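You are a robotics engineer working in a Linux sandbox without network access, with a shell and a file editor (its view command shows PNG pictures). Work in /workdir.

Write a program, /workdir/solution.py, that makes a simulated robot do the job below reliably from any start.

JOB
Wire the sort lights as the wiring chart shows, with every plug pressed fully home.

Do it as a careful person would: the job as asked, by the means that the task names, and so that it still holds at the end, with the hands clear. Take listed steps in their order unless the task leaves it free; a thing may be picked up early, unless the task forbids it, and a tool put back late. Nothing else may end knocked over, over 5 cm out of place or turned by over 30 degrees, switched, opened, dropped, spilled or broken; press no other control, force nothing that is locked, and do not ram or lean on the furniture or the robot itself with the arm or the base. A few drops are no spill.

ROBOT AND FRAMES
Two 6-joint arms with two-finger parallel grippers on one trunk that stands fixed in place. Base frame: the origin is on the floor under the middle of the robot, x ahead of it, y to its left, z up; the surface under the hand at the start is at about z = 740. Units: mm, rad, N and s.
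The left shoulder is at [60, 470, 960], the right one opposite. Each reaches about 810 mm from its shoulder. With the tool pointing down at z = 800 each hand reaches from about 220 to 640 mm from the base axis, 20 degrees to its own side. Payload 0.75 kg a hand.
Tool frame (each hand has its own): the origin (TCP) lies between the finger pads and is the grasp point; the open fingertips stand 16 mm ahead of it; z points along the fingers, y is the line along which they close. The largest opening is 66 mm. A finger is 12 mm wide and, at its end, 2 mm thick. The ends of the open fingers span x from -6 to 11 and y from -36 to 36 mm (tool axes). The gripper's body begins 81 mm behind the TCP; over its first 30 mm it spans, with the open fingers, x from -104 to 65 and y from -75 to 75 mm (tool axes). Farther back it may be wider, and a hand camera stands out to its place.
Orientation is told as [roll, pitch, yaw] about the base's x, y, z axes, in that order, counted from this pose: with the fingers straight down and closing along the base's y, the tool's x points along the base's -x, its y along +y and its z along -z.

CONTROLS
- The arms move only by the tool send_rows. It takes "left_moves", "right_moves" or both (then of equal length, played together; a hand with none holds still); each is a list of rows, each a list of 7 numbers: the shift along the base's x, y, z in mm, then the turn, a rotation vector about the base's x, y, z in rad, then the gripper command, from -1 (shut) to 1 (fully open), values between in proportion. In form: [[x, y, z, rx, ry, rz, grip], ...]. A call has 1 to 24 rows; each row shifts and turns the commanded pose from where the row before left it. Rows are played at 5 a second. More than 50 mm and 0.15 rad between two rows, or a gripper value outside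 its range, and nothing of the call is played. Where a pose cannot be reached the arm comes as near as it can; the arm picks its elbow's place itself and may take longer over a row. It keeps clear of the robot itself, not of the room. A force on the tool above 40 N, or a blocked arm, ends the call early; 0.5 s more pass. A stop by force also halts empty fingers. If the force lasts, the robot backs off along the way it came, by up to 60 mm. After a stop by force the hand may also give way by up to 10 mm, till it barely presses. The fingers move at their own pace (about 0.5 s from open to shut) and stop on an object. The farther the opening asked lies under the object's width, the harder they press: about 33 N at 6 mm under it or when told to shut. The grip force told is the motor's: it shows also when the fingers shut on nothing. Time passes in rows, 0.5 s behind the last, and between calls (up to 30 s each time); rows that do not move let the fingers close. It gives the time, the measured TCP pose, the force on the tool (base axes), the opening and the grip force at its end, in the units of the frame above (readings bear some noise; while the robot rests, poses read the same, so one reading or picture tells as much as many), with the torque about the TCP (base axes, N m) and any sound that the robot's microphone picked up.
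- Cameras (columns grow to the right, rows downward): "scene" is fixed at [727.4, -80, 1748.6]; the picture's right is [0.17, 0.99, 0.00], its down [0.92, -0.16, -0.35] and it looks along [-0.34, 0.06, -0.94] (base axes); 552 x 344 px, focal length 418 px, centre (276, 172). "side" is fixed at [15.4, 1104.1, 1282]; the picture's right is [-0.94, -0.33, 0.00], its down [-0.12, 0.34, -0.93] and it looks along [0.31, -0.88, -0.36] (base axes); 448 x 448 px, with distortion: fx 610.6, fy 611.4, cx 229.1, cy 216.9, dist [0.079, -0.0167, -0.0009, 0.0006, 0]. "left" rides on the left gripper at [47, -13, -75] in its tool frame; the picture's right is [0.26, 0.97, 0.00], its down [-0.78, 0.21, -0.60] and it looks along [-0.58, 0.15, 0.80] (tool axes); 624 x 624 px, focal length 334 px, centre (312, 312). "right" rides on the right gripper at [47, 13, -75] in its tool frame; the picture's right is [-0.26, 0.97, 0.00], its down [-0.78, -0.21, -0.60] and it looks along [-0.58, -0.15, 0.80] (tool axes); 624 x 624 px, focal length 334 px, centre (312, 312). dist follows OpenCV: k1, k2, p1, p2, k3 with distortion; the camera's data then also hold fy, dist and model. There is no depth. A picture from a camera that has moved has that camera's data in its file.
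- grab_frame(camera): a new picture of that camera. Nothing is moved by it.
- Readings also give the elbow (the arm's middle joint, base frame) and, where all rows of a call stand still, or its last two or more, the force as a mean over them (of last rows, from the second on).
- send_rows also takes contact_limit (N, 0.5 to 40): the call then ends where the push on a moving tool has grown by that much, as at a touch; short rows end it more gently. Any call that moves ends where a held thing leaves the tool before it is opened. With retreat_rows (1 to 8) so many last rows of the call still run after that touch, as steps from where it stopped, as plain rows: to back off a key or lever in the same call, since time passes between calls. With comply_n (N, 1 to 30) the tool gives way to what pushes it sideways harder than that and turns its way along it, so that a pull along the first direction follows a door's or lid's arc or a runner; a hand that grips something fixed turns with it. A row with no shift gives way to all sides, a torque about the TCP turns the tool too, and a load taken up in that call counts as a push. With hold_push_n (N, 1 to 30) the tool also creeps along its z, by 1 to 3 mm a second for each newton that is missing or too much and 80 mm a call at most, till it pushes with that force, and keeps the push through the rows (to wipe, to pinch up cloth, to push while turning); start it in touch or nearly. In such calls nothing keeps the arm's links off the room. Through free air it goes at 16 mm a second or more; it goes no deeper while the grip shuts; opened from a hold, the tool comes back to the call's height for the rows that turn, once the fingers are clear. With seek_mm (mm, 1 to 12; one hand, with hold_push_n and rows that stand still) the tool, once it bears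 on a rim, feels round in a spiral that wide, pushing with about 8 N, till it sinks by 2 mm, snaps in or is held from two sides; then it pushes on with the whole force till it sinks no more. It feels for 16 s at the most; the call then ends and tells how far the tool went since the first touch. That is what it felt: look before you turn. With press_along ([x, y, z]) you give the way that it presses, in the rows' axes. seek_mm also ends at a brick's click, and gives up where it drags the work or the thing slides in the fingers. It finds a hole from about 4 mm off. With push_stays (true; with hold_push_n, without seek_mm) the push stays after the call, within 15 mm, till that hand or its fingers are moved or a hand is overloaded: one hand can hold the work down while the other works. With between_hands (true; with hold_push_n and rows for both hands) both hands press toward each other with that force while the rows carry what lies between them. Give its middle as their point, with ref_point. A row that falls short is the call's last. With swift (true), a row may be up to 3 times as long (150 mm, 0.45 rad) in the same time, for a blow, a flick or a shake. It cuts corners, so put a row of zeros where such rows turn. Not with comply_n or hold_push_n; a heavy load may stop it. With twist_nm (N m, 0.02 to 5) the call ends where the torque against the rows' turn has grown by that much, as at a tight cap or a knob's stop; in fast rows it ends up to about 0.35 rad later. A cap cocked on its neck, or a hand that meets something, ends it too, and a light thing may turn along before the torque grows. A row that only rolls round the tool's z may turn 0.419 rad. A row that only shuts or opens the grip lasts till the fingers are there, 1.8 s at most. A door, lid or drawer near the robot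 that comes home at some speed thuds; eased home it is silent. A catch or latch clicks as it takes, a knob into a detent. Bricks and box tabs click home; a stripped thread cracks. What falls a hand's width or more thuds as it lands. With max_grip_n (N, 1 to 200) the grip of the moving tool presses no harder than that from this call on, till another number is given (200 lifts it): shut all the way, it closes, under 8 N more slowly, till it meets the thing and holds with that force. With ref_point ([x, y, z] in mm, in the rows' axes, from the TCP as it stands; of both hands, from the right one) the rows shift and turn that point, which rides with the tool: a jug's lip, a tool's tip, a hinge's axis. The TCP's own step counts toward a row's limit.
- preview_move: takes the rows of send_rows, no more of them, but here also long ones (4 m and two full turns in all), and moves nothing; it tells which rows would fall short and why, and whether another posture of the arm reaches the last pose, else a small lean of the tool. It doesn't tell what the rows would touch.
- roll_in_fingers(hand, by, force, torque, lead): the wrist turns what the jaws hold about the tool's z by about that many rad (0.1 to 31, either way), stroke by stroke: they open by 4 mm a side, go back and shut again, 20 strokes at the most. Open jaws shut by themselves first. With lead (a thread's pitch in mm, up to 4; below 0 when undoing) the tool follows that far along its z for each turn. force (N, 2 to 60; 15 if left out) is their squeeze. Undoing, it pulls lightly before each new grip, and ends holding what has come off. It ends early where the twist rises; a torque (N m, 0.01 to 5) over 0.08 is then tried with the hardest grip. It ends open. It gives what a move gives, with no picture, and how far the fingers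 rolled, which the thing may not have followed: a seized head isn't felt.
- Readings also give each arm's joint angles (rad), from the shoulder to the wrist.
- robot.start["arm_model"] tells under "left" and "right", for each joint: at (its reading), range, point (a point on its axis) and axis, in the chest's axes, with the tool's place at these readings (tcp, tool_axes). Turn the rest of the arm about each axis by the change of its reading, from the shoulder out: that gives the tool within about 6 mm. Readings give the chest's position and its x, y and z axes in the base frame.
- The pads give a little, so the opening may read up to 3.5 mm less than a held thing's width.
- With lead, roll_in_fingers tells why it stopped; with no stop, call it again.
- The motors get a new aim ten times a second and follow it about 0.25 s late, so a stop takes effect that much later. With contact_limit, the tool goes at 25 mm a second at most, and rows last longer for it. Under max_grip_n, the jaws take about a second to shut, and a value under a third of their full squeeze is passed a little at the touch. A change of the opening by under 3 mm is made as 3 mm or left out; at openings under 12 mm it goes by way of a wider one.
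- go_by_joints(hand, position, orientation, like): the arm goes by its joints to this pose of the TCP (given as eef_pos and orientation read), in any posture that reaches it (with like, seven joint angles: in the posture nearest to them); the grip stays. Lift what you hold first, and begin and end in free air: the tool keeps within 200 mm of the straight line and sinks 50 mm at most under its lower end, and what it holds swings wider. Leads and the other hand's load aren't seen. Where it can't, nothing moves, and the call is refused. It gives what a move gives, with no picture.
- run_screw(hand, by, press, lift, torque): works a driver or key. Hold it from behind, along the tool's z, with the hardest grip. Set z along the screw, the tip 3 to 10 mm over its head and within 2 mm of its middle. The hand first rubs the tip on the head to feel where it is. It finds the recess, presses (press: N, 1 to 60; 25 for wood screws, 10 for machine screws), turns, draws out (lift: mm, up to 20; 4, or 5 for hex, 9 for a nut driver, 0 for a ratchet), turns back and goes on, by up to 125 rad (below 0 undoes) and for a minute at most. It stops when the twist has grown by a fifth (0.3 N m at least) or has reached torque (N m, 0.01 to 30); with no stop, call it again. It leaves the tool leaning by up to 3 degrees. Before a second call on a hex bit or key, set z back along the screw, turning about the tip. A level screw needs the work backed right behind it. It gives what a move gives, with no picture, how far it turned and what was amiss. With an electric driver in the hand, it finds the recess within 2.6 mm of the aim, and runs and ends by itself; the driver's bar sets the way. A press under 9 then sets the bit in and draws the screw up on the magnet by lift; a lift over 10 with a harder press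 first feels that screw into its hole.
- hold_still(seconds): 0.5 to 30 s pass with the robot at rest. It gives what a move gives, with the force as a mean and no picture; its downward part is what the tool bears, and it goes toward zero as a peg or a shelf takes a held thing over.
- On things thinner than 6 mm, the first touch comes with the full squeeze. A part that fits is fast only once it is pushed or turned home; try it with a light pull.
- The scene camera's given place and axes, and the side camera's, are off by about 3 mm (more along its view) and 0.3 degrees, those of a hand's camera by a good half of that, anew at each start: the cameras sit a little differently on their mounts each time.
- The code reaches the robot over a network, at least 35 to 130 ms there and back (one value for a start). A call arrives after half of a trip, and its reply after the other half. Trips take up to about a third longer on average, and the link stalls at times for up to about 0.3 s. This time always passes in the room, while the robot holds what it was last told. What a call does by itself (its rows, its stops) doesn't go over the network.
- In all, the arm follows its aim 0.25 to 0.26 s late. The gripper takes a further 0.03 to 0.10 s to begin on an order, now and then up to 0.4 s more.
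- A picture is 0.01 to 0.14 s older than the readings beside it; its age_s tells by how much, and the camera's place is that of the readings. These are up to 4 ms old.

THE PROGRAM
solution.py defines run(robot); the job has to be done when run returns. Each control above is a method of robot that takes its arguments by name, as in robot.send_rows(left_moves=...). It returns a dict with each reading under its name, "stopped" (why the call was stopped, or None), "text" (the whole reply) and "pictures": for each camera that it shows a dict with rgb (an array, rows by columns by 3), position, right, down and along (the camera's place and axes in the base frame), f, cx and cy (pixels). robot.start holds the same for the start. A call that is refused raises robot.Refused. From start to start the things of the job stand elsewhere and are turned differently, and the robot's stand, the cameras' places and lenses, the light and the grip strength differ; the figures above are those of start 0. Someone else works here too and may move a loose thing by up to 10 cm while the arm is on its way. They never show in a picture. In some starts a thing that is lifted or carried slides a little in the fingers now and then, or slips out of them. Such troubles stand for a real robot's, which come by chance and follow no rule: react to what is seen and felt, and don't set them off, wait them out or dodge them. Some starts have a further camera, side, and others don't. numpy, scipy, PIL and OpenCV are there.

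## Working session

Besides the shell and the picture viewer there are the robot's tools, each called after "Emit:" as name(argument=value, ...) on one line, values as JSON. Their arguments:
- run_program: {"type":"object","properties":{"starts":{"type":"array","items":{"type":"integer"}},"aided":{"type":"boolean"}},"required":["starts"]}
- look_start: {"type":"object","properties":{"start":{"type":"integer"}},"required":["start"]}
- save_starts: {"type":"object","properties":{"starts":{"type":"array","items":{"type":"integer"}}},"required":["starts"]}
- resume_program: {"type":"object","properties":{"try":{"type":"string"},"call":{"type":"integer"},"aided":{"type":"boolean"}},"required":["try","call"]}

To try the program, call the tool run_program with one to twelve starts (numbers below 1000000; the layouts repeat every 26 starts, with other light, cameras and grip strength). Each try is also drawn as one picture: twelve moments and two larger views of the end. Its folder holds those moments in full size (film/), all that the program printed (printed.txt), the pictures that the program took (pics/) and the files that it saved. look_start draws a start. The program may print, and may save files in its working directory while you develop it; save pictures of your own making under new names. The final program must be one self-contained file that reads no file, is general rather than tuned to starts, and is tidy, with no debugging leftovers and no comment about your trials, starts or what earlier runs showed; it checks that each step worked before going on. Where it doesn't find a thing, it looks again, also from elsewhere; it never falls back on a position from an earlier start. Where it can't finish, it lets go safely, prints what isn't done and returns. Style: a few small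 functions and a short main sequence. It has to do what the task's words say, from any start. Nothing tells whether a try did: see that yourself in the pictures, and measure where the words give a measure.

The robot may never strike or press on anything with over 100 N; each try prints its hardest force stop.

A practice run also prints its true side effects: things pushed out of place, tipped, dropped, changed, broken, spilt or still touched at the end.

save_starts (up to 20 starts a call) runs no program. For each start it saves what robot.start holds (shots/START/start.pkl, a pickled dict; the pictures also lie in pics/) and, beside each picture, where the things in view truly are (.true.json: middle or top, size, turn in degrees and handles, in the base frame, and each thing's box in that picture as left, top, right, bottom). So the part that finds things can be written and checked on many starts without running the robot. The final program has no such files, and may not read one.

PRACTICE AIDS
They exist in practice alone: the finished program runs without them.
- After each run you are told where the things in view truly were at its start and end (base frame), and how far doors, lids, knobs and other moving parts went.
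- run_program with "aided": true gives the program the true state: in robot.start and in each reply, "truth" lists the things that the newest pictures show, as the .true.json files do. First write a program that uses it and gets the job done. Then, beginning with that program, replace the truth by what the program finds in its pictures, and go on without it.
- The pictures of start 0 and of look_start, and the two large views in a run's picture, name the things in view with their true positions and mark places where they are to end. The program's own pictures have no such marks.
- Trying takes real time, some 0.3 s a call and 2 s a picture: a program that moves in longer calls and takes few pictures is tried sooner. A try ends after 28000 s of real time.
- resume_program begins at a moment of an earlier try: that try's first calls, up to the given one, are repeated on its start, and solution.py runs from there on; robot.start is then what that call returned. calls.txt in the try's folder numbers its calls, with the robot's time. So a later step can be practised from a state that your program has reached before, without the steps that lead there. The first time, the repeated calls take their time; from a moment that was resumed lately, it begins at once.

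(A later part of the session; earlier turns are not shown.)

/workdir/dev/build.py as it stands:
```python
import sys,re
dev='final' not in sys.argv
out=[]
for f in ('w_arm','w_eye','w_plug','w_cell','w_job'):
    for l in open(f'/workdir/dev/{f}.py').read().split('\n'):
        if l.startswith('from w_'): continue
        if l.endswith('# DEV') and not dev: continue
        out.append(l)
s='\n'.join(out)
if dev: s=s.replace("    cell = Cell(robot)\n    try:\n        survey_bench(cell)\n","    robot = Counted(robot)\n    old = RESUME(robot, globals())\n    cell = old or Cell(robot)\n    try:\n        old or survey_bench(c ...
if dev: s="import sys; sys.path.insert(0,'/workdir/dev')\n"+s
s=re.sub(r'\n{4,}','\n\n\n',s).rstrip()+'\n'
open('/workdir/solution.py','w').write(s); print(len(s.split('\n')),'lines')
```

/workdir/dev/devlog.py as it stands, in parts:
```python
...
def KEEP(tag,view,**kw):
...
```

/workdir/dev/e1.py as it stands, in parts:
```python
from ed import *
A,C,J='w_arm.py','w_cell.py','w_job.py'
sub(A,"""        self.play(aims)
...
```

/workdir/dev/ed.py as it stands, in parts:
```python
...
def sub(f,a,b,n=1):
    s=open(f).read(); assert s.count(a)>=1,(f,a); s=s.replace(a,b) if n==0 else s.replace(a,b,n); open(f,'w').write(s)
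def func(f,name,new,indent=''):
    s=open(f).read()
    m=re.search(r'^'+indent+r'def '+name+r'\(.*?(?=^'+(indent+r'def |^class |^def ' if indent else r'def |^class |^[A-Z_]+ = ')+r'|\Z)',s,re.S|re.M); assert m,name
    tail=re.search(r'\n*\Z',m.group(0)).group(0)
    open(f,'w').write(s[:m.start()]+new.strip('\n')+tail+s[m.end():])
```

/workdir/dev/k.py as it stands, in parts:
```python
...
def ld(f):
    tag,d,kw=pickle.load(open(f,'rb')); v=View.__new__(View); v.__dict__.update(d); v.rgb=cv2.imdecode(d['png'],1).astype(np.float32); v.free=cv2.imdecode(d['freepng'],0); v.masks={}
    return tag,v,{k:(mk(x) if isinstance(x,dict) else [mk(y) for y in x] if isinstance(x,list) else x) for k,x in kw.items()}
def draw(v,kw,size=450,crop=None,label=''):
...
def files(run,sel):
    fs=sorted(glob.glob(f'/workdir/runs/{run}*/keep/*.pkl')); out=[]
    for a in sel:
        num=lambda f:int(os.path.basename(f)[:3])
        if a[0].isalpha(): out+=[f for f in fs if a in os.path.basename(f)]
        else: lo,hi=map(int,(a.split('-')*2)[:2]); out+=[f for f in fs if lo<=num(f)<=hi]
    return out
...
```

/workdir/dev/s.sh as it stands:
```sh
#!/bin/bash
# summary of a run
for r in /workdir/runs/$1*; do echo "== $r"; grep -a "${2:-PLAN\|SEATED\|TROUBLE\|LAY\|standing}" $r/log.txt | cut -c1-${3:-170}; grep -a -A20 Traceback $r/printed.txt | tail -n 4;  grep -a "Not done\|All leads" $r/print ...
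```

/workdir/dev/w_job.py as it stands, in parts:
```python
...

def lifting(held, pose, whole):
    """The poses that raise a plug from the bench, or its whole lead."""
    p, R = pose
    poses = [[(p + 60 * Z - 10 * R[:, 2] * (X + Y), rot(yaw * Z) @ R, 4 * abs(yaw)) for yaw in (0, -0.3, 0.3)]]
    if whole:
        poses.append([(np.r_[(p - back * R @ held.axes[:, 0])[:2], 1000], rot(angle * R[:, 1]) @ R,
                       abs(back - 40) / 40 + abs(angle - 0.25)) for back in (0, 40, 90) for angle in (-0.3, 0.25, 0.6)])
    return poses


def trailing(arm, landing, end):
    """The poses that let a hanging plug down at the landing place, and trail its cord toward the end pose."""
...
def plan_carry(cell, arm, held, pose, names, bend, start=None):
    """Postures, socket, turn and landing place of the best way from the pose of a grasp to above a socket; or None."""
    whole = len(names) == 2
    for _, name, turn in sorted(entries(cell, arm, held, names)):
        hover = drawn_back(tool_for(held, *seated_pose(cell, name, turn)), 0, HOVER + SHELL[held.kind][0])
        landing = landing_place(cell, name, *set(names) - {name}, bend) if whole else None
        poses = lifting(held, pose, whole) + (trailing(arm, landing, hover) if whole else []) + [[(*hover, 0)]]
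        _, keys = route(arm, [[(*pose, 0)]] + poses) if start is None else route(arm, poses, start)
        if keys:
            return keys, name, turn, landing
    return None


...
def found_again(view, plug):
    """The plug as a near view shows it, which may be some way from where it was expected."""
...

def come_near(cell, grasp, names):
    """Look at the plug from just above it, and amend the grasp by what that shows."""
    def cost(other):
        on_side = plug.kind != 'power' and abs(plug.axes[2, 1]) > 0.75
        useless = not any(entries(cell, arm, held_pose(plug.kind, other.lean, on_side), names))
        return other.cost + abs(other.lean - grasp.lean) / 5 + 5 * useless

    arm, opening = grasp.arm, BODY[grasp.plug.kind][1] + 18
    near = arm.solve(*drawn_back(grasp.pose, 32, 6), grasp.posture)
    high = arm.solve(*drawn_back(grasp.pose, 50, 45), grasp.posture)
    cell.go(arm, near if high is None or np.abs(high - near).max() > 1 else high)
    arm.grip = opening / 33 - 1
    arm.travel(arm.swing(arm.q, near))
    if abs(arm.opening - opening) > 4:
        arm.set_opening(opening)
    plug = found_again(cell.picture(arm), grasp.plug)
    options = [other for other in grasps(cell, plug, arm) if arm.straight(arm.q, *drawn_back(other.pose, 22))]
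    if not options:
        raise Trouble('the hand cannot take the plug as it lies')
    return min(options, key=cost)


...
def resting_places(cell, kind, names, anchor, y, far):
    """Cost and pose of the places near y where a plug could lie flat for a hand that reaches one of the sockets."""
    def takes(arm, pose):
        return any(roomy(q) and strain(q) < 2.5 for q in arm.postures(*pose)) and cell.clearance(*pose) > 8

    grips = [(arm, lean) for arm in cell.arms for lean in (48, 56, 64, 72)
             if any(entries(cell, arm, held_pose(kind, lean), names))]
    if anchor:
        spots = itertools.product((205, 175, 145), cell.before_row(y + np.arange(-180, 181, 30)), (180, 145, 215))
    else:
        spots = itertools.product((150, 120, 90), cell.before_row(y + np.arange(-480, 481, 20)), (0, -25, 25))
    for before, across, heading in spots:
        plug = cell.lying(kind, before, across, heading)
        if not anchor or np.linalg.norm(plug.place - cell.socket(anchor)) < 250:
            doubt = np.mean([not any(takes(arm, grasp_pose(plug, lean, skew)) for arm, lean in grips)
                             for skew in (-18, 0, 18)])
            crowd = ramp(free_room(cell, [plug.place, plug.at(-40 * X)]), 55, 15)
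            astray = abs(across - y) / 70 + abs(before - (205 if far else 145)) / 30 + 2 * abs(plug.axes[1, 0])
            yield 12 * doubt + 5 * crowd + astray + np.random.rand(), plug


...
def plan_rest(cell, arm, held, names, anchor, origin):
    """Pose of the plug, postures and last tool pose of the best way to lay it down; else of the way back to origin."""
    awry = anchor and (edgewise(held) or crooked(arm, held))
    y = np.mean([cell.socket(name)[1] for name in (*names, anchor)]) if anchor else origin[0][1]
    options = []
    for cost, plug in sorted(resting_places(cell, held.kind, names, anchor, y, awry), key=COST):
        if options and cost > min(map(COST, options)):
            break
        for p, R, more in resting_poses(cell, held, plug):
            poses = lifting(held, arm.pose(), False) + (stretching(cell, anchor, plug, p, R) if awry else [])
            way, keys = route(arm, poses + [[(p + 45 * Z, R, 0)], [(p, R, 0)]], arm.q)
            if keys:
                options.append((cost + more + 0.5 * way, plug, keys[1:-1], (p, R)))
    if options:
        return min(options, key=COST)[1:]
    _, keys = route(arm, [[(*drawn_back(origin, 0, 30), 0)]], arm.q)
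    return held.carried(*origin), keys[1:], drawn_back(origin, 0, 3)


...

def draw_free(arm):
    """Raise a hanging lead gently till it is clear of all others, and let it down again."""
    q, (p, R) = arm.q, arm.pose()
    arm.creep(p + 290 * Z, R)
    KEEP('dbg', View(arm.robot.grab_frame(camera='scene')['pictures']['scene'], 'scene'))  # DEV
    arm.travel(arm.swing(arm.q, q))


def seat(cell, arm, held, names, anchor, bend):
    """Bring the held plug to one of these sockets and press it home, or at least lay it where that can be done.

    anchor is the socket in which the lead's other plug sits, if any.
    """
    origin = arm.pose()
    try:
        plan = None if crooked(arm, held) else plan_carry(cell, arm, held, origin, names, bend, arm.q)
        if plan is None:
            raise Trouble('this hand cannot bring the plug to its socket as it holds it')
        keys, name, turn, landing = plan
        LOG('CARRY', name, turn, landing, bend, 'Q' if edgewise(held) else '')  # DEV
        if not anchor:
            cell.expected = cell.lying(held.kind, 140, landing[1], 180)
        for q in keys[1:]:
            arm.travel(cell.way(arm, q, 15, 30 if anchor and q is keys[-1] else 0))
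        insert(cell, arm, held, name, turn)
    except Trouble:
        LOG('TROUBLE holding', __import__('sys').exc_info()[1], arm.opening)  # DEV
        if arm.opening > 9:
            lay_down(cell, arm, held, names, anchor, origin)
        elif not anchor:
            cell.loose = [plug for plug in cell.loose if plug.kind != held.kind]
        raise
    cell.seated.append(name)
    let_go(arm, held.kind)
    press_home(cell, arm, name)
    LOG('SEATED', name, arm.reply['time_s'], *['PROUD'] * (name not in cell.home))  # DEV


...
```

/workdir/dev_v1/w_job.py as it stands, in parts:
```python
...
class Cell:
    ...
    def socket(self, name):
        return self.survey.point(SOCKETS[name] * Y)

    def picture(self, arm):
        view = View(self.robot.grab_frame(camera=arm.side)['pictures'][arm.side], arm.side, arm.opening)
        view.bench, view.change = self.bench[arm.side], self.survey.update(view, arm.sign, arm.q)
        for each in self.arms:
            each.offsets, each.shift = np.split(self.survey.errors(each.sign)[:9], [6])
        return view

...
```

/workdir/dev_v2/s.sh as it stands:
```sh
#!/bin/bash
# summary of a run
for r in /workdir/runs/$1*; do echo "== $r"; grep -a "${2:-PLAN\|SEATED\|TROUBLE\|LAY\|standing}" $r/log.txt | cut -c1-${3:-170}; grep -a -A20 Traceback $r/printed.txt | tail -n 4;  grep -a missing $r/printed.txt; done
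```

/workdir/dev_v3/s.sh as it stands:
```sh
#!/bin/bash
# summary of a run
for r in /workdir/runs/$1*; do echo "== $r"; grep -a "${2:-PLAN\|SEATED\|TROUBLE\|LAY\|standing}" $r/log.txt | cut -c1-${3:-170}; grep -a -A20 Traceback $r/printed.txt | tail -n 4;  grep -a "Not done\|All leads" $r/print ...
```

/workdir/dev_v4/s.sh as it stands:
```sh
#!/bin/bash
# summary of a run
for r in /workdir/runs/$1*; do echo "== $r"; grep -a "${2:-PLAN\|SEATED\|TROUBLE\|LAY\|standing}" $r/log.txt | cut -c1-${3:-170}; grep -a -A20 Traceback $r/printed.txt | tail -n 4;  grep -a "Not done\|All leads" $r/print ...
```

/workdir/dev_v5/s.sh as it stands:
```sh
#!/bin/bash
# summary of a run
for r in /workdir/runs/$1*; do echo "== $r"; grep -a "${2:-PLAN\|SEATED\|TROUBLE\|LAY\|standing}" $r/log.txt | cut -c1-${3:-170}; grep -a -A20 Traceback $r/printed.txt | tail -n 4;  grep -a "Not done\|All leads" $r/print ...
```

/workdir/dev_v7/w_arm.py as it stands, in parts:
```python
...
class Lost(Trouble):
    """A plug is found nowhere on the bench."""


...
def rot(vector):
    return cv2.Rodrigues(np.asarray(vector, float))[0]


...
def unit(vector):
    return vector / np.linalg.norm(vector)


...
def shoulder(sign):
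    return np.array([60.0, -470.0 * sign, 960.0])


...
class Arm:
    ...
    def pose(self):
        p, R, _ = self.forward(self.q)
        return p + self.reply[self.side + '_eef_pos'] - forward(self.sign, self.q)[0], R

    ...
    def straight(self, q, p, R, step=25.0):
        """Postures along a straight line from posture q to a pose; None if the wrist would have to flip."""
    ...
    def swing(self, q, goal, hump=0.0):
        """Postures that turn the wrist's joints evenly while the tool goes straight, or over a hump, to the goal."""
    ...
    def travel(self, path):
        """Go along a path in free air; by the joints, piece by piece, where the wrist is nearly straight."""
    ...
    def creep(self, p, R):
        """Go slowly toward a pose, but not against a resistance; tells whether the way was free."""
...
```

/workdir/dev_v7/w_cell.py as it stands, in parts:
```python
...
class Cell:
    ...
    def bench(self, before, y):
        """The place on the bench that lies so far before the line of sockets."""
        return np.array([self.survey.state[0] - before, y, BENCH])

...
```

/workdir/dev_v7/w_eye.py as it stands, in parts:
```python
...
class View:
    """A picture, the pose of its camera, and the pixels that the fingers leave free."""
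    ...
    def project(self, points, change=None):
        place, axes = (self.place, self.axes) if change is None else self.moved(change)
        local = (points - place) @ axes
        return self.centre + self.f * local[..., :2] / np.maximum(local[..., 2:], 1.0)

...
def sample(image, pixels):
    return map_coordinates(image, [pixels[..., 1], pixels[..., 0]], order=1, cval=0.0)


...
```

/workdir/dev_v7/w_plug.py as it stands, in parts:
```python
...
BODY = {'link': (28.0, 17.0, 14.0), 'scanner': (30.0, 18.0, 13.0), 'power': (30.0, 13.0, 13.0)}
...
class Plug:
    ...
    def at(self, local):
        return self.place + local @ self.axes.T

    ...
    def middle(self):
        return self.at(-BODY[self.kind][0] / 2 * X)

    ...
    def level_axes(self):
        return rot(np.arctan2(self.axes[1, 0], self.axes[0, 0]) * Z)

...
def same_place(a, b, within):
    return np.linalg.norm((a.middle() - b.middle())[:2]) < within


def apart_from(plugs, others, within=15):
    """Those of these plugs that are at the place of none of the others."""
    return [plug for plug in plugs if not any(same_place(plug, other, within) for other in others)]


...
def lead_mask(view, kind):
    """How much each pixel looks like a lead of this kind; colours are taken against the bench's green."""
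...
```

```bash
cd /workdir/dev && cat > /tmp/e.py <<'EOF'
from ed import *
f='w_job.py'
func(f,'draw_free','''
def draw_free(arm):
    """Raise a hanging lead gently till it is clear of all others, and let it down again."""
    q, (p, R) = arm.q, arm.pose()
    for pitch, yaw in itertools.product((0, -0.5, -1), (0, 0.6, -0.6)):
        top = p + 290 * Z, rot(yaw * arm.sign * Z) @ rot(pitch * Y) @ R
        path = arm.straight(q, *top)
        if path and all(map(roomy, path)):
            arm.creep(*top)
            KEEP('dbg', View(arm.robot.grab_frame(camera='scene')['pictures']['scene']))  # DEV
            arm.travel(arm.swing(arm.q, q))
            return
''')
sub(f,'''30 if anchor and q is keys[-1] else 0))
''','''30 if anchor and q is keys[-1] else 0))
            if not anchor and not bend and q is keys[3]:
                draw_free(arm)
''')
sub(f,'''    poses = [[(p + 60 * Z - 10 * R[:, 2] * (X + Y), rot(yaw * Z) @ R, 4 * abs(yaw)) for yaw in (0, -0.3, 0.3)]]
''','''    ways = (-10 * R[:, 2], 0), (30 * unit(shoulder(arm.sign) - p), 1)
    poses = [[(p + 60 * Z + way * (X + Y), rot(yaw * Z) @ R, cost + 4 * abs(yaw))
              for way, cost in ways for yaw in (0, -0.3, 0.3)]]
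''')
sub(f,'def lifting(held, pose, whole)','def lifting(arm, held, pose, whole)')
sub(f,'poses = lifting(held, pose, whole) + (trailing(arm, landing, hover) if whole else []) + [[(*hover, 0)]]','poses = lifting(arm, held, pose, whole) + (trailing(arm, landing, hover) if whole else []) + [[(*hover, 0)]]')
sub(f,'lifting(held, arm.pose(), False)','lifting(arm, held, arm.pose(), False)')
sub(f,'for skew in (-18, 0, 18)])','for skew in (-40, -18, 0, 18, 40)])')
sub(f,'''            yield 12 * doubt + 5 * crowd + astray + np.random.rand(), plug
''','''            failed = sum(same_place(old.plug, plug, 30) for old in cell.tried[-6:])
            yield 12 * doubt + 5 * crowd + astray + failed + np.random.rand(), plug
''')
sub(f,'''    y = np.mean([cell.socket(name)[1] for name in (*names, anchor)]) if anchor else origin[0][1]
    options = []
''','''    y, options = np.mean([cell.socket(name)[1] for name in (*names, anchor) if name]), []
    if not anchor:
        y = np.clip(y, origin[0][1] - 80, origin[0][1] + 80)
''')
sub(f,'''def come_near(cell, grasp, names):''','''def hemmed_in(cell, plug):
    """Whether a plug lies among the cords that hang from the units."""
    beside = np.array([(a, BODY[plug.kind][1] / 2 + b, 0) for a in range(-17, 8, 2) for b in (4, 6, 8, 10)])
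    sides = plug.middle() + np.array([beside, beside * [1, -1, 1]]) @ plug.level_axes().T
    cords = sample(lead_mask(plug.view, 'link'), plug.view.project(sides)).mean(1).max()
    return cell.survey.state[0] - plug.middle()[0] < 80 and cords > 0.15


def come_near(cell, grasp, names):''')
sub(f,'''    plug = found_again(cell.picture(arm), grasp.plug)
''','''    plug = found_again(cell.picture(arm), grasp.plug)
    if len(names) == 1 and hemmed_in(cell, plug) and apart_from([plug], [old.plug for old in cell.tried[-6:]], 25):
        raise Lost('the plug lies among the cords of other leads')
''')
sub('w_arm.py','"""A plug is found nowhere on the bench."""','"""A plug is found nowhere on the open bench."""')
EOF
PYTHONPATH=. python3 /tmp/e.py && cd .. && python3 dev/build.py && cat dev/t_smoke.py; grep -n "def sample" -A6 dev/w_eye.py; cat dev/k.py | head -30
```

```text
1774 lines
import os; os.environ['OFFLINE']='1'
import ast,sys
src=open('/workdir/solution.py').read(); ast.parse(src)
import subprocess
print(subprocess.run([sys.executable,'-m','pyflakes','/workdir/solution.py'],capture_output=True,text=True).stdout[:600])
64:def sample(image, pixels):
65-    return map_coordinates(image, [pixels[..., 1], pixels[..., 0]], order=1, cval=0.0)
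66-
67-
68-def blur(image, sigma):
69-    return cv2.GaussianBlur(image, (0, 0), sigma)
70-
import os; os.environ.setdefault('OFFLINE','1')
from w_job import *; import glob,sys,pickle
from plot import sheet
def mk(d): p=Plug(d['kind'],d['place'],d['axes'],d['score']); p.ground=d.get('ground',740.); return p
def ld(f):
    tag,d,kw=pickle.load(open(f,'rb')); v=View.__new__(View); v.__dict__.update(d); v.rgb=cv2.imdecode(d['png'],1).astype(np.float32); v.free=cv2.imdecode(d['freepng'],0); v.masks={}
    return tag,v,{k:(mk(x) if isinstance(x,dict) else [mk(y) for y in x] if isinstance(x,list) else x) for k,x in kw.items()}
def draw(v,kw,size=450,crop=None,label=''):
    im=(255*(v.rgb[:,:,::-1]/255)**.7).astype(np.uint8); x0,y0,w=crop or (0,0,624); k=size/w
    im=cv2.warpAffine(im,np.array([[k,0,-x0*k],[0,k,-y0*k]]),(size,size),flags=cv2.INTER_CUBIC) if k>1 else cv2.resize(im[y0:y0+w,x0:x0+w],(size,size),interpolation=cv2.INTER_AREA)
    T=lambda u:tuple(int(round(a)) for a in (u-[x0,y0])*k)
    for p in kw.get('plugs',[]):
        a,b=v.project(np.array([p.middle(),p.tip()])); cv2.arrowedLine(im,T(a),T(b),(255,255,0),1,tipLength=.3); cv2.putText(im,'%s%.0f'%(p.kind[0],p.score*100),T(b+[3,12]),0,.45,(0,255,255),1)
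    for p in kw.get('plugs',[]):
        for u in trace_cord(v,p): cv2.circle(im,T(u),1,(255,0,0),-1)
    for key,c in (('before',(255,0,255)),('plug',(0,255,0))):
        if key in kw:
            p=kw[key]; P,n,r,m=outline(v,p); P=p.at(P)
            for u in v.project(P)+n*(r*v.f/np.linalg.norm(P-v.place,axis=1))[:,None]: cv2.circle(im,T(u),1,c,-1)
    cv2.putText(im,label,(3,15),0,.5,(0,255,255),1); return im
def files(run,sel):
    fs=sorted(glob.glob(f'/workdir/runs/{run}*/keep/*.pkl')); out=[]
    for a in sel:
        num=lambda f:int(os.path.basename(f)[:3])
        if a[0].isalpha(): out+=[f for f in fs if a in os.path.basename(f)]
        else: lo,hi=map(int,(a.split('-')*2)[:2]); out+=[f for f in fs if lo<=num(f)<=hi]
    return out
if __name__=='__main__':
    a=sys.argv[1:]; cols,size,crop=4,450,None
    while a[0].startswith('-'):
```

Emit:
run_program(starts=[90,64,116])

```text
start 90: the program ran to its end; ended at 1104 s after 1001 calls; force stops 0; side effects: none; picture: runs/037_start90/film.png
truly, at the start (base frame, mm): power lead middle [332.0, 242.0, 743.0]; power plug middle [429.0, 283.0, 746.0], turned -82.0 degrees; power plug middle [436.0, 231.0, 746.0], turned -82.0 degrees; scanner lead middle [312.0, 8.0, 745.0]; scanner plug middle [410.0, 45.0, 746.0], turned -83.0 degrees; scanner plug middle [416.0, -7.0, 746.0], turned -84.0 degrees; link lead middle [322.0, 373.0, 743.0]; link plug middle [427.0, 396.0, 747.0], turned -92.0 degrees; link plug middle [425.0, 344.0, 747.0], turned -92.0 degrees; link lead middle [333.0, 117.0, 743.0]; link plug middle [416.0, 185.0, 747.0], turned -65.0 degrees; link plug middle [438.0, 138.0, 747.0], turned -65.0 degrees; link lead middle [320.0, -58.0, 744.0]; link plug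 middle [426.0, -61.0, 747.0], turned -107.0 degrees; link plug middle [414.0, -112.0, 747.0], turned -105.0 degrees; link lead middle [280.0, -201.0, 743.0]
truly, at the end (base frame, mm): power lead middle [546.0, 316.0, 833.0]; power plug middle [555.0, 243.0, 796.0], turned 90.0 degrees; power plug middle [556.0, 420.0, 796.0], turned 90.0 degrees; scanner lead middle [558.0, 233.0, 811.0]; scanner plug middle [554.0, 194.0, 798.0], turned 90.0 degrees; scanner plug middle [555.0, 330.0, 797.0], turned -91.0 degrees; link lead middle [535.0, 74.0, 799.0]; link plug middle [555.0, 72.0, 794.0], turned 90.0 degrees; link plug middle [555.0, 142.0, 794.0], turned -90.0 degrees; link lead middle [592.0, -16.0, 883.0]; link plug middle [555.0, -26.0, 794.0], turned 90.0 degrees; link plug middle [555.0, 28.0, 794.0], turned 90.0 degrees; link lead middle [530.0, -66.0, 806.0]; link plug middle [555.0, -124.0, 794.0], turned -90.0 degrees; link plug middle [555.0, -70.0, 794.0], turned 91.0 degrees; link lead middle [533.0, -149.0, 810.0]
C OUT - D IN: this hand cannot bring the plug to its socket as it holds it
SCANNER DATA - CONTROLLER DATA: this hand cannot bring the plug to its socket as it holds it
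All leads are wired and their plugs are home.

start 64: the program ran to its end; ended at 1152 s after 969 calls; force stops 0; side effects: none; picture: runs/037_start64/film.png
truly, at the start (base frame, mm): power lead middle [332.0, 242.0, 743.0]; power plug middle [429.0, 283.0, 746.0], turned -82.0 degrees; power plug middle [436.0, 231.0, 746.0], turned -82.0 degrees; scanner lead middle [312.0, 8.0, 745.0]; scanner plug middle [410.0, 45.0, 746.0], turned -83.0 degrees; scanner plug middle [416.0, -7.0, 746.0], turned -84.0 degrees; link lead middle [322.0, 373.0, 743.0]; link plug middle [427.0, 396.0, 747.0], turned -92.0 degrees; link plug middle [425.0, 344.0, 747.0], turned -92.0 degrees; link lead middle [333.0, 117.0, 743.0]; link plug middle [416.0, 185.0, 747.0], turned -65.0 degrees; link plug middle [438.0, 138.0, 747.0], turned -65.0 degrees; link lead middle [320.0, -58.0, 744.0]; link plug middle [426.0, -61.0, 747.0], turned -107.0 degrees; link plug middle [414.0, -112.0, 747.0], turned -105.0 degrees; link lead middle [280.0, -201.0, 743.0]
truly, at the end (base frame, mm): power lead middle [555.0, 321.0, 860.0]; power plug middle [555.0, 243.0, 796.0], turned 88.0 degrees; power plug middle [556.0, 420.0, 796.0], turned -1.0 degrees; scanner lead middle [547.0, 237.0, 836.0]; scanner plug middle [555.0, 193.0, 797.0], turned 89.0 degrees; scanner plug middle [555.0, 330.0, 797.0], turned 89.0 degrees; link lead middle [568.0, 74.0, 823.0]; link plug middle [555.0, 72.0, 794.0], turned 90.0 degrees; link plug middle [555.0, 142.0, 794.0], turned -90.0 degrees; link lead middle [582.0, -50.0, 817.0]; link plug middle [555.0, -26.0, 794.0], turned 89.0 degrees; link plug middle [555.0, 27.0, 794.0], turned 90.0 degrees; link lead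 middle [511.0, -56.0, 855.0]; link plug middle [554.0, -123.0, 794.0], turned -90.0 degrees; link plug middle [554.0, -69.0, 794.0], turned 90.0 degrees; link lead middle [513.0, -175.0, 814.0]
B OUT - C IN: the arm has not arrived
C OUT - D IN: this hand cannot bring the plug to its socket as it holds it
C OUT - D IN: this hand cannot bring the plug to its socket as it holds it
D OUT - BUZZER IN: the fingers do not come down beside the plug
A OUT - B IN: this hand cannot bring the plug to its socket as it holds it
SCANNER DATA - CONTROLLER DATA: this hand cannot bring the plug to its socket as it holds it
SCANNER DATA - CONTROLLER DATA: this hand cannot bring the plug to its socket as it holds it
All leads are wired and their plugs are home.

start 116: the program ran to its end; ended at 1031 s after 872 calls; force stops 0; side effects: none; picture: runs/037_start116/film.png
truly, at the start (base frame, mm): power lead middle [332.0, 242.0, 743.0]; power plug middle [429.0, 283.0, 746.0], turned -82.0 degrees; power plug middle [436.0, 231.0, 746.0], turned -82.0 degrees; scanner lead middle [312.0, 8.0, 745.0]; scanner plug middle [410.0, 45.0, 746.0], turned -83.0 degrees; scanner plug middle [416.0, -7.0, 746.0], turned -84.0 degrees; link lead middle [322.0, 373.0, 743.0]; link plug middle [427.0, 396.0, 747.0], turned -92.0 degrees; link plug middle [425.0, 344.0, 747.0], turned -92.0 degrees; link lead middle [333.0, 117.0, 743.0]; link plug middle [416.0, 185.0, 747.0], turned -65.0 degrees; link plug middle [438.0, 138.0, 747.0], turned -65.0 degrees; link lead middle [320.0, -58.0, 744.0]; link plug middle [426.0, -61.0, 747.0], turned -107.0 degrees; link plug middle [414.0, -112.0, 747.0], turned -105.0 degrees; link lead middle [280.0, -201.0, 743.0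]
truly, at the end (base frame, mm): power lead middle [548.0, 303.0, 845.0]; power plug middle [555.0, 243.0, 797.0], turned 90.0 degrees; power plug middle [556.0, 420.0, 796.0], turned 90.0 degrees; scanner lead middle [525.0, 255.0, 817.0]; scanner plug middle [555.0, 192.0, 797.0], turned 89.0 degrees; scanner plug middle [555.0, 329.0, 797.0], turned -90.0 degrees; link lead middle [546.0, 111.0, 796.0]; link plug middle [555.0, 73.0, 794.0], turned 90.0 degrees; link plug middle [555.0, 142.0, 794.0], turned -90.0 degrees; link lead middle [601.0, -15.0, 875.0]; link plug middle [555.0, -26.0, 793.0], turned 91.0 degrees; link plug middle [555.0, 28.0, 794.0], turned 90.0 degrees; link lead middle [521.0, -52.0, 827.0]; link plug middle [555.0, -124.0, 794.0], turned -90.0 degrees; link plug middle [555.0, -70.0, 794.0], turned 91.0 degrees; link lead middle [504.0, -169.0, 838.0]
D OUT - BUZZER IN: the fingers do not come down beside the plug
CONTROLLER OUT - A IN: this hand cannot bring the plug to its socket as it holds it
SCANNER DATA - CONTROLLER DATA: this hand cannot bring the plug to its socket as it holds it
SCANNER DATA - CONTROLLER DATA: this hand cannot bring the plug to its socket as it holds it
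SCANNER DATA - CONTROLLER DATA: the fingers do not hold the plug
SCANNER DATA - CONTROLLER DATA: this hand cannot bring the plug to its socket as it holds it
All leads are wired and their plugs are home.
```

```bash
cd /workdir; dev/s.sh 037 "creep\|TROUBLE\|ANEW\|AGAIN\|PROUD\|thud\|pop" 150 | uniq -c; python3 dev/st7.py 037; cat dev/st7.py
```

```text
      1 == /workdir/runs/037_start116
      1 TROUBLE the fingers do not come down beside the plug
      1   creep [404.1 -313.0 1010.0] [411.1 -305.7 1012.8] [-3.1, -0.5, -5.9] 294.60
      1   creep [320.1 -294.5 1321.3] [318.0 -291.4 1317.1] [-1.0, -4.4, -8.9] 325.80
      1 TROUBLE holding this hand cannot bring the plug to its socket as it holds it 12.90
      1 TROUBLE this hand cannot bring the plug to its socket as it holds it
      1 TROUBLE holding this hand cannot bring the plug to its socket as it holds it 16.80
      1 TROUBLE this hand cannot bring the plug to its socket as it holds it
      1 TROUBLE holding this hand cannot bring the plug to its socket as it holds it 17.20
      1 TROUBLE this hand cannot bring the plug to its socket as it holds it
      1   creep [318.2 166.7 1322.8] [319.4 166.6 1330.7] [-1.8, 9.5, -11.1] 757.90
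      1 TROUBLE the fingers do not hold the plug
      1 TROUBLE holding this hand cannot bring the plug to its socket as it holds it 20.10
      1 TROUBLE this hand cannot bring the plug to its socket as it holds it
      1 All leads are wired and their plugs are home.
      1 == /workdir/runs/037_start64
      1 TROUBLE holding the arm has not arrived 15.40
      1 TROUBLE the arm has not arrived
      1   creep [383.1 -258.8 1010.0] [388.9 -256.1 1014.3] [-0.9, 0.0, -6.1] 167.50
      1 TROUBLE holding this hand cannot bring the plug to its socket as it holds it 20.40
      1 TROUBLE this hand cannot bring the plug to its socket as it holds it
      1 TROUBLE holding this hand cannot bring the plug to its socket as it holds it 18.90
      1 TROUBLE this hand cannot bring the plug to its socket as it holds it
      1 TROUBLE the fingers do not come down beside the plug
      1   creep [398.1 -320.3 1010.0] [405.1 -310.8 1010.2] [-1.1, -1.3, -4.8] 420.20
      1   creep [320.7 -295.7 1319.6] [318.9 -292.5 1317.4] [-0.2, -4.8, -8.5] 452.20
      1 TROUBLE holding this hand cannot bring the plug to its socket as it holds it 19.10
      1 TROUBLE this hand cannot bring the plug to its socket as it holds it
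      1 TROUBLE holding this hand cannot bring the plug to its socket as it holds it 16.80
      1 TROUBLE this hand cannot bring the plug to its socket as it holds it
      1   creep stopped [319.7 165.2 1323.8] [324.0 159.2 1181.3] [4.5, -7.1, -4.4] stopped in row 16 (left hand): the force on the tool changed by as much as
      1 TROUBLE holding this hand cannot bring the plug to its socket as it holds it 19.90
      1 TROUBLE this hand cannot bring the plug to its socket as it holds it
      1   creep [392.0 355.9 1010.0] [396.4 355.0 1010.7] [-0.6, -0.4, -4.9] 932.40
      1 AGAIN POWER DC
      1 All leads are wired and their plugs are home.
      1 == /workdir/runs/037_start90
      1 TROUBLE holding this hand cannot bring the plug to its socket as it holds it 19.50
      1 TROUBLE this hand cannot bring the plug to its socket as it holds it
      1   creep [321.0 -294.0 1325.0] [319.4 -297.0 1328.9] [-2.0, -4.5, -9.5] 357.60
      1 TROUBLE holding this hand cannot bring the plug to its socket as it holds it 16.60
      1 TROUBLE this hand cannot bring the plug to its socket as it holds it
      1   creep [318.7 125.7 1320.2] [319.4 122.3 1320.3] [-1.5, 8.3, -8.3] 763.40
      1 AGAIN CONTROLLER DATA
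      1 All leads are wired and their plugs are home.
link 30 final pct [-0.56 -0.41 -0.35 -0.25 -0.08 -0.02  0.16] >0.4 0.0 >0.6 0.0 after press [-1.29 -0.94 -0.44 -0.24 -0.13  0.02  0.12]
scanner 6 final pct [-2.5  -2.3  -1.57 -0.11  0.05  0.86  1.47] >0.4 0.17 >0.6 0.17 after press [-2.32 -1.89 -1.3  -0.37  0.5   0.68  0.8 ]
power 6 final pct [-0.04 -0.04 -0.02  0.1   0.2   0.49  0.71] >0.4 0.17 >0.6 0.17 after press [-1.25 -0.92 -0.52 -0.46 -0.22 -0.08 -0.02]
37_start116 POWER DC 0.52 0.21 0.93 -1.33
037_start64 A OUT 0.5 0.22 1.82 -0.4
037_start64 POWER DC 0.64 0.77 0.23 -0.0
037_start90 CONTROLLER DATA 0.38 1.62 0.92 0.83
import glob,re,sys,numpy as np
K=lambda n:'scanner' if 'DATA' in n else 'power' if 'DC' in n else 'link'
rows=[];post=[]
for r in sorted(sum([glob.glob(f'/workdir/runs/{a}*') for a in sys.argv[1:]],[])):
    fin=False;seen=set();last={}
    for l in open(r+'/log.txt',errors='ignore'):
        if l.startswith('CHECK') and 'final' in l: fin=True;seen=set()
        if l.startswith('CHECK') and 'step' in l: fin=False
        m=re.match(r'standing (\w+ \w+) (\S+) (\S+) \[(.*?)\] \[(.*?)\]',l)
        if m:
            v=[float(x) for x in m[4].split()]; t=[float(x) for x in m[5].split()]
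            if fin and m[1] not in seen:
                seen.add(m[1]); rows.append((r[-11:],m[1],K(m[1]),float(m[2]),v[2],np.hypot(t[1],t[2]),last.get(m[1],np.nan)))
            last[m[1]]=v[2]
for k in('link','scanner','power'):
    g=np.array([x[4] for x in rows if x[2]==k]); p=np.array([x[6] for x in rows if x[2]==k])
    print(k,len(g),'final pct',np.percentile(g,[2,10,25,50,75,90,98]).round(2),'>0.4',(g>.4).mean().round(2),'>0.6',(g>.6).mean().round(2),'after press',np.nanpercentile(p,[2,10,25,50,75,90,98]).round(2))
for x in rows:
    if x[4]>0.2: print(*x[:2],*np.round(x[3:],2))
```

View /workdir/runs/037_start90/film.png

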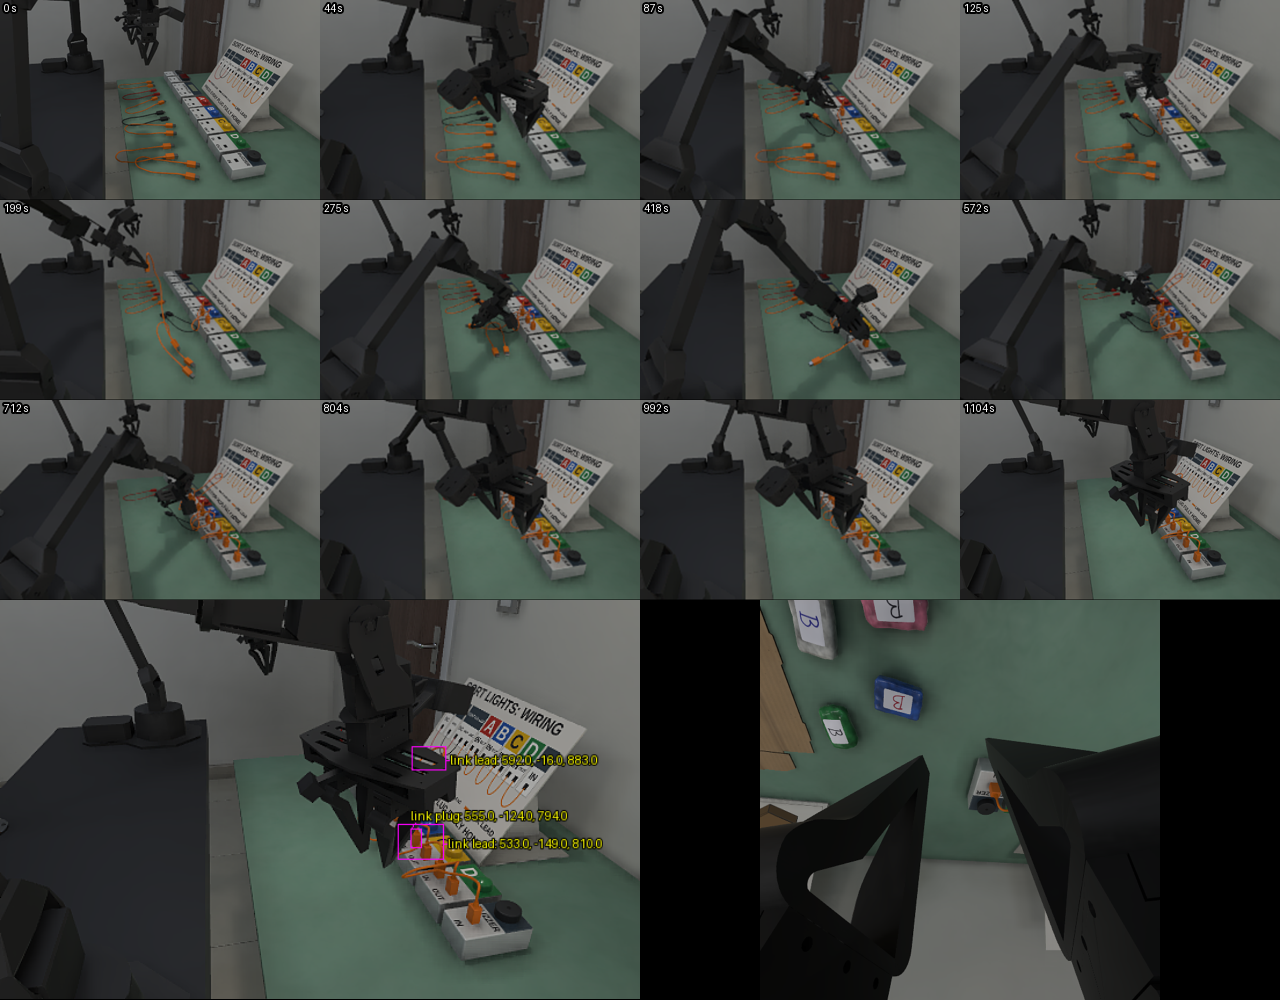

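```bash
cd /workdir && grep -a -n "CONTROLLER DATA" runs/037_start90/log.txt | cut -c1-150; L=$(grep -a -n "CARRY CONTROLLER DATA" runs/037_start90/log.txt | tail -1 | cut -d: -f1); sed -n "$L,+95p" runs/037_start90/log.txt | grep -av "^follow\|^jump\|settle" | cut -c1-170; echo ......; L=$(grep -a -n "AGAIN" runs/037_start90/log.txt | tail -1 | cut -d: -f1); sed -n "$((L-4)),+50p" runs/037_start90/log.txt | grep -av "^follow\|^jump\|settle" | cut -c1-170
```

```text
813:PLAN ['SCANNER DATA', 'CONTROLLER DATA'] right 56 [418.8 18.9 746.9] [111.4 0.9 3.5] 0.83 0.00 [0.74 1.03 1.03 0.67 0.98 1.59] 0.66
843:PLAN ['SCANNER DATA', 'CONTROLLER DATA'] left 84 [391.4 26.0 748.3] [71.9 -3.2 -8.8] 0.85 0.00 [0.98 1.08 0.81 -0.10 1.34 -0.90] 9.68
858:CARRY CONTROLLER DATA 0 [338.9 125.4 740.0] 0 
915:socket CONTROLLER DATA [0.27 0.05 0.77] [0.017 0.090 -0.003]
917:standing CONTROLLER DATA 0.52 0.97 [-0.30 1.07 0.56] [-1.4 0.9 5.1]
931:socket CONTROLLER DATA [0.30 0.18 0.24] [0.050 -0.012 -0.038]
933:standing CONTROLLER DATA 0.65 0.89 [0.47 0.83 1.54] [-2.10 3.11 4.49]
948:socket CONTROLLER DATA [-0.002 0.072 0.101] [0.063 -0.041 -0.019]
950:standing CONTROLLER DATA 0.61 0.94 [0.27 0.99 0.83] [-2.82 2.57 4.06]
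951:SEATED CONTROLLER DATA 838.70
1214:socket CONTROLLER DATA [0.11 1.14 0.06] [-0.132 0.044 -0.119]
1216:standing CONTROLLER DATA 0.38 0.80 [-0.64 1.25 1.62] [0.46 -0.60 0.70]
1217:AGAIN CONTROLLER DATA
1220:socket CONTROLLER DATA [0.32 0.98 -0.35] [-0.079 0.045 -0.137]
1222:standing CONTROLLER DATA 0.51 0.57 [-0.01 0.39 1.70] [-1.28 0.64 4.93]
1224:socket CONTROLLER DATA [0.26 0.86 -0.37] [-0.055 0.036 -0.130]
1226:standing CONTROLLER DATA 0.56 0.74 [0.19 0.51 1.65] [-0.84 1.03 4.79]
1240:socket CONTROLLER DATA [0.24 -0.27 -0.71] [0.020 -0.023 0.031]
1242:standing CONTROLLER DATA 0.30 0.88 [0.30 0.93 1.71] [-1.66 0.92 0.25]
1255:socket CONTROLLER DATA [0.14 -0.39 -0.55] [0.038 0.007 0.049]
1257:standing CONTROLLER DATA 0.37 0.93 [-0.99 1.86 1.92] [-2.75 -2.19 0.68]
1270:socket CONTROLLER DATA [0.34 -0.32 -0.52] [0.055 0.040 0.043]
1272:standing CONTROLLER DATA 0.30 0.93 [-0.81 1.55 3.61] [0.04 -1.89 0.57]
1285:socket CONTROLLER DATA [0.22 -0.29 -0.53] [0.031 0.022 0.048]
1287:standing CONTROLLER DATA 0.35 0.96 [-0.14 1.16 0.97] [-3.01 -0.40 -1.02]
CARRY CONTROLLER DATA 0 [338.9 125.4 740.0] 0 
  creep [318.7 125.7 1320.2] [319.4 122.3 1320.3] [-1.5, 8.3, -8.3] 763.40
KEEP 71 dbg
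CHECK 667 hover 770.40
  row 26 70 0.65 [-0.08 -0.44 -0.53] [0.015 -0.016 -0.081]
KEEP 72 held
held 0.46 [-1.37 -0.30 -2.30] [0.17 1.12 0.10]
  probe [0.000 0.000 0.000] 6 [3.16 2.50 4.04] [-0.40 -0.23 0.49] [-5.2, 6.1, 16.3] False
  probe [-2.00 -0.02 0.00] 6 [0.84 2.84 1.83] [-0.13 0.04 0.76] [-6.3, 4.3, 13.0] False
  probe [-2.00 -0.02 0.00] 11 [0.94 2.98 1.73] [-0.24 0.04 0.78] [-5.8, 3.2, 18.7] False
  probe [2.00 0.02 0.00] 6 [2.47 0.33 -0.68] [-0.092 -0.139 0.193] [-4.1, 2.2, 10.8] False
  probe [2.00 0.02 0.00] 11 [2.12 0.37 -2.49] [-0.26 0.33 0.18] [-1.7, 1.7, 14.5] False
  probe [2.00 0.02 0.00] 14 [2.29 0.47 -3.55] [-0.52 0.60 0.30] [-0.4, 1.4, 18.2] False
  probe [2.00 0.02 0.00] 17 [2.4 0.5 -5.3] [-0.97 0.94 0.48] [-1.5, 3.1, 22.7] False
HEARD heard: snap
  probe [2.00 0.02 0.00] 19 [2.2 0.6 -6.3] [-1.38 1.20 0.47] [-2.4, 3.6, 26.9] True
  row 45 97 0.96 [-0.35 -0.15 -0.72] [0.013 0.112 -0.009]
socket CONTROLLER DATA [0.27 0.05 0.77] [0.017 0.090 -0.003]
KEEP 73 stand
standing CONTROLLER DATA 0.52 0.97 [-0.30 1.07 0.56] [-1.4 0.9 5.1]
CHECK 713 back 808.40
  back 7 [0.92 -0.41 0.34] [-1.7, 1.5, 11.6] 8.00 True
  back 13 [1.37 -0.52 -0.01] [-3.2, 2.8, 17.1] 8.00 True
  back 18 [1.94 -0.82 -0.35] [-3.1, 2.8, 24.1] 8.00 True
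  back 22 [2.96 -0.64 -1.24] [-4.3, 4.2, 31.9] 8.00 True
  back 24 [3.73 -0.83 -1.29] [-4.5, 3.4, 33.2] 8.00 True
  rock [0.0 6.0 0.0] [4.60 -0.60 -1.43] [-5.0, 2.4, 31.8] 8.00 True
  row 43 84 0.49 [-0.41 -0.18 -0.37] [0.053 -0.012 -0.045]
socket CONTROLLER DATA [0.30 0.18 0.24] [0.050 -0.012 -0.038]
KEEP 74 stand
standing CONTROLLER DATA 0.65 0.89 [0.47 0.83 1.54] [-2.10 3.11 4.49]
CHECK 729 back 823.20
  back 7 [-0.04 -0.03 -0.88] [-3.9, 2.4, 11.8] 8.30 True
  back 13 [-0.05 -0.08 -1.08] [-6.2, 3.9, 19.4] 8.30 True
  back 18 [0.42 -0.30 -1.32] [-5.0, 3.4, 25.4] 8.30 True
  back 22 [0.76 -0.51 -1.78] [-6.7, 5.2, 31.3] 8.30 True
  back 24 [0.94 -0.47 -2.10] [-3.3, 0.7, 34.0] 8.30 True
  rock [0.0 6.0 0.0] [1.02 -0.52 -2.22] [-4.1, 2.9, 34.1] 8.30 True
  row 52 92 0.23 [-0.052 -0.089 -0.263] [0.068 -0.047 -0.020]
socket CONTROLLER DATA [-0.002 0.072 0.101] [0.063 -0.041 -0.019]
KEEP 75 stand
standing CONTROLLER DATA 0.61 0.94 [0.27 0.99 0.83] [-2.82 2.57 4.06]
SEATED CONTROLLER DATA 838.70
CHECK 746 step 838.70
......
standing CONTROLLER OUT 0.65 1.00 [-0.206 -0.000 -0.172] [0.05 -0.49 -1.01]
socket CONTROLLER DATA [0.11 1.14 0.06] [-0.132 0.044 -0.119]
KEEP 102 stand
standing CONTROLLER DATA 0.38 0.80 [-0.64 1.25 1.62] [0.46 -0.60 0.70]
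AGAIN CONTROLLER DATA
  row 37 80 1.55 [-0.32 -0.57 0.50] [-0.083 0.053 -0.146]
socket CONTROLLER DATA [0.32 0.98 -0.35] [-0.079 0.045 -0.137]
KEEP 103 stand
standing CONTROLLER DATA 0.51 0.57 [-0.01 0.39 1.70] [-1.28 0.64 4.93]
  row 38 80 1.25 [-0.26 -0.49 0.49] [-0.058 0.043 -0.138]
socket CONTROLLER DATA [0.26 0.86 -0.37] [-0.055 0.036 -0.130]
KEEP 104 stand
standing CONTROLLER DATA 0.56 0.74 [0.19 0.51 1.65] [-0.84 1.03 4.79]
CHECK 932 back 1035.00
  back 7 [0.011 -0.078 -0.048] [-4.2, 4.1, 11.2] 8.30 True
  back 13 [-0.03 0.02 -0.46] [-1.6, 1.1, 18.3] 8.60 True
  back 18 [-0.15 -0.15 -0.87] [-1.2, 0.7, 24.7] 8.60 True
  back 22 [-0.38 -0.34 -1.18] [-0.7, 0.7, 28.4] 8.30 True
  back 24 [-0.33 -0.48 -1.51] [-0.9, 2.5, 30.7] 8.30 True
  rock [0.0 6.0 0.0] [-0.26 -0.59 -1.62] [-0.9, 0.7, 31.2] 8.60 True
  row 35 75 0.91 [-0.29 0.17 0.69] [0.021 -0.021 0.032]
socket CONTROLLER DATA [0.24 -0.27 -0.71] [0.020 -0.023 0.031]
KEEP 105 stand
standing CONTROLLER DATA 0.30 0.88 [0.30 0.93 1.71] [-1.66 0.92 0.25]
CHECK 948 back 1050.60
  back 7 [1.34 2.24 -0.21] [-4.2, 2.7, 11.7] 8.30 True
  back 13 [1.75 2.87 -0.60] [-0.6, 0.9, 17.0] 8.30 True
  back 18 [1.89 3.12 -0.93] [-2.0, 1.0, 25.2] 8.30 True
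  back 22 [2.08 3.03 -1.13] [1.0, -0.2, 27.8] 8.30 True
  back 24 [1.94 3.03 -1.45] [-1.7, 3.0, 32.8] 8.30 True
  rock [0.0 6.0 0.0] [2.31 3.08 -1.57] [-3.3, 3.1, 29.9] 8.30 True
  row 39 76 0.69 [-0.11 0.22 0.60] [0.040 0.012 0.052]
socket CONTROLLER DATA [0.14 -0.39 -0.55] [0.038 0.007 0.049]
KEEP 106 stand
standing CONTROLLER DATA 0.37 0.93 [-0.99 1.86 1.92] [-2.75 -2.19 0.68]
CHECK 963 back 1065.10
  back 7 [1.99 0.79 -0.56] [-1.0, 1.7, 11.4] 9.00 True
```

```bash
cd /workdir && sed -n 30,50p dev/k.py; cat > dev/t_z.py <<'EOF'
from k import *
run=sys.argv[1]; ims=[]
for f in files(run,sys.argv[2:]):
    tag,v,kw=ld(f); p=kw['plug']; c=v.project(p.at(-10*X)); w=int(60*v.f/np.linalg.norm(p.place-v.place))
    crop=(int(c[0]-w/2),int(c[1]-w/2),w)
    v.rgb=np.clip(v.rgb*1.3,0,255)
    ims+= [draw(v,{},380,crop,os.path.basename(f)),draw(v,kw,380,crop)]
while len(ims)%4: ims.append(0*ims[0])
cv2.imwrite('/workdir/dev/a.png',np.vstack([np.hstack(ims[i:i+4]) for i in range(0,len(ims),4)]))
EOF
cd dev && python3 t_z.py 037_start90 73 75 102 104 106 108
```

```text
    while a[0].startswith('-'):
        k=a.pop(0); v=a.pop(0)
        if k=='-c': cols=int(v)
        if k=='-s': size=int(v)
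        if k=='-r': crop=list(map(int,v.split(',')))
    ims=[]
    for f in files(a[0],a[1:]):
        tag,v,kw=ld(f); ims.append(draw(v,kw,size,crop,f.split('/')[-3][:3]+'/'+os.path.basename(f)[:-4]))
    sheet(ims,cols)
```

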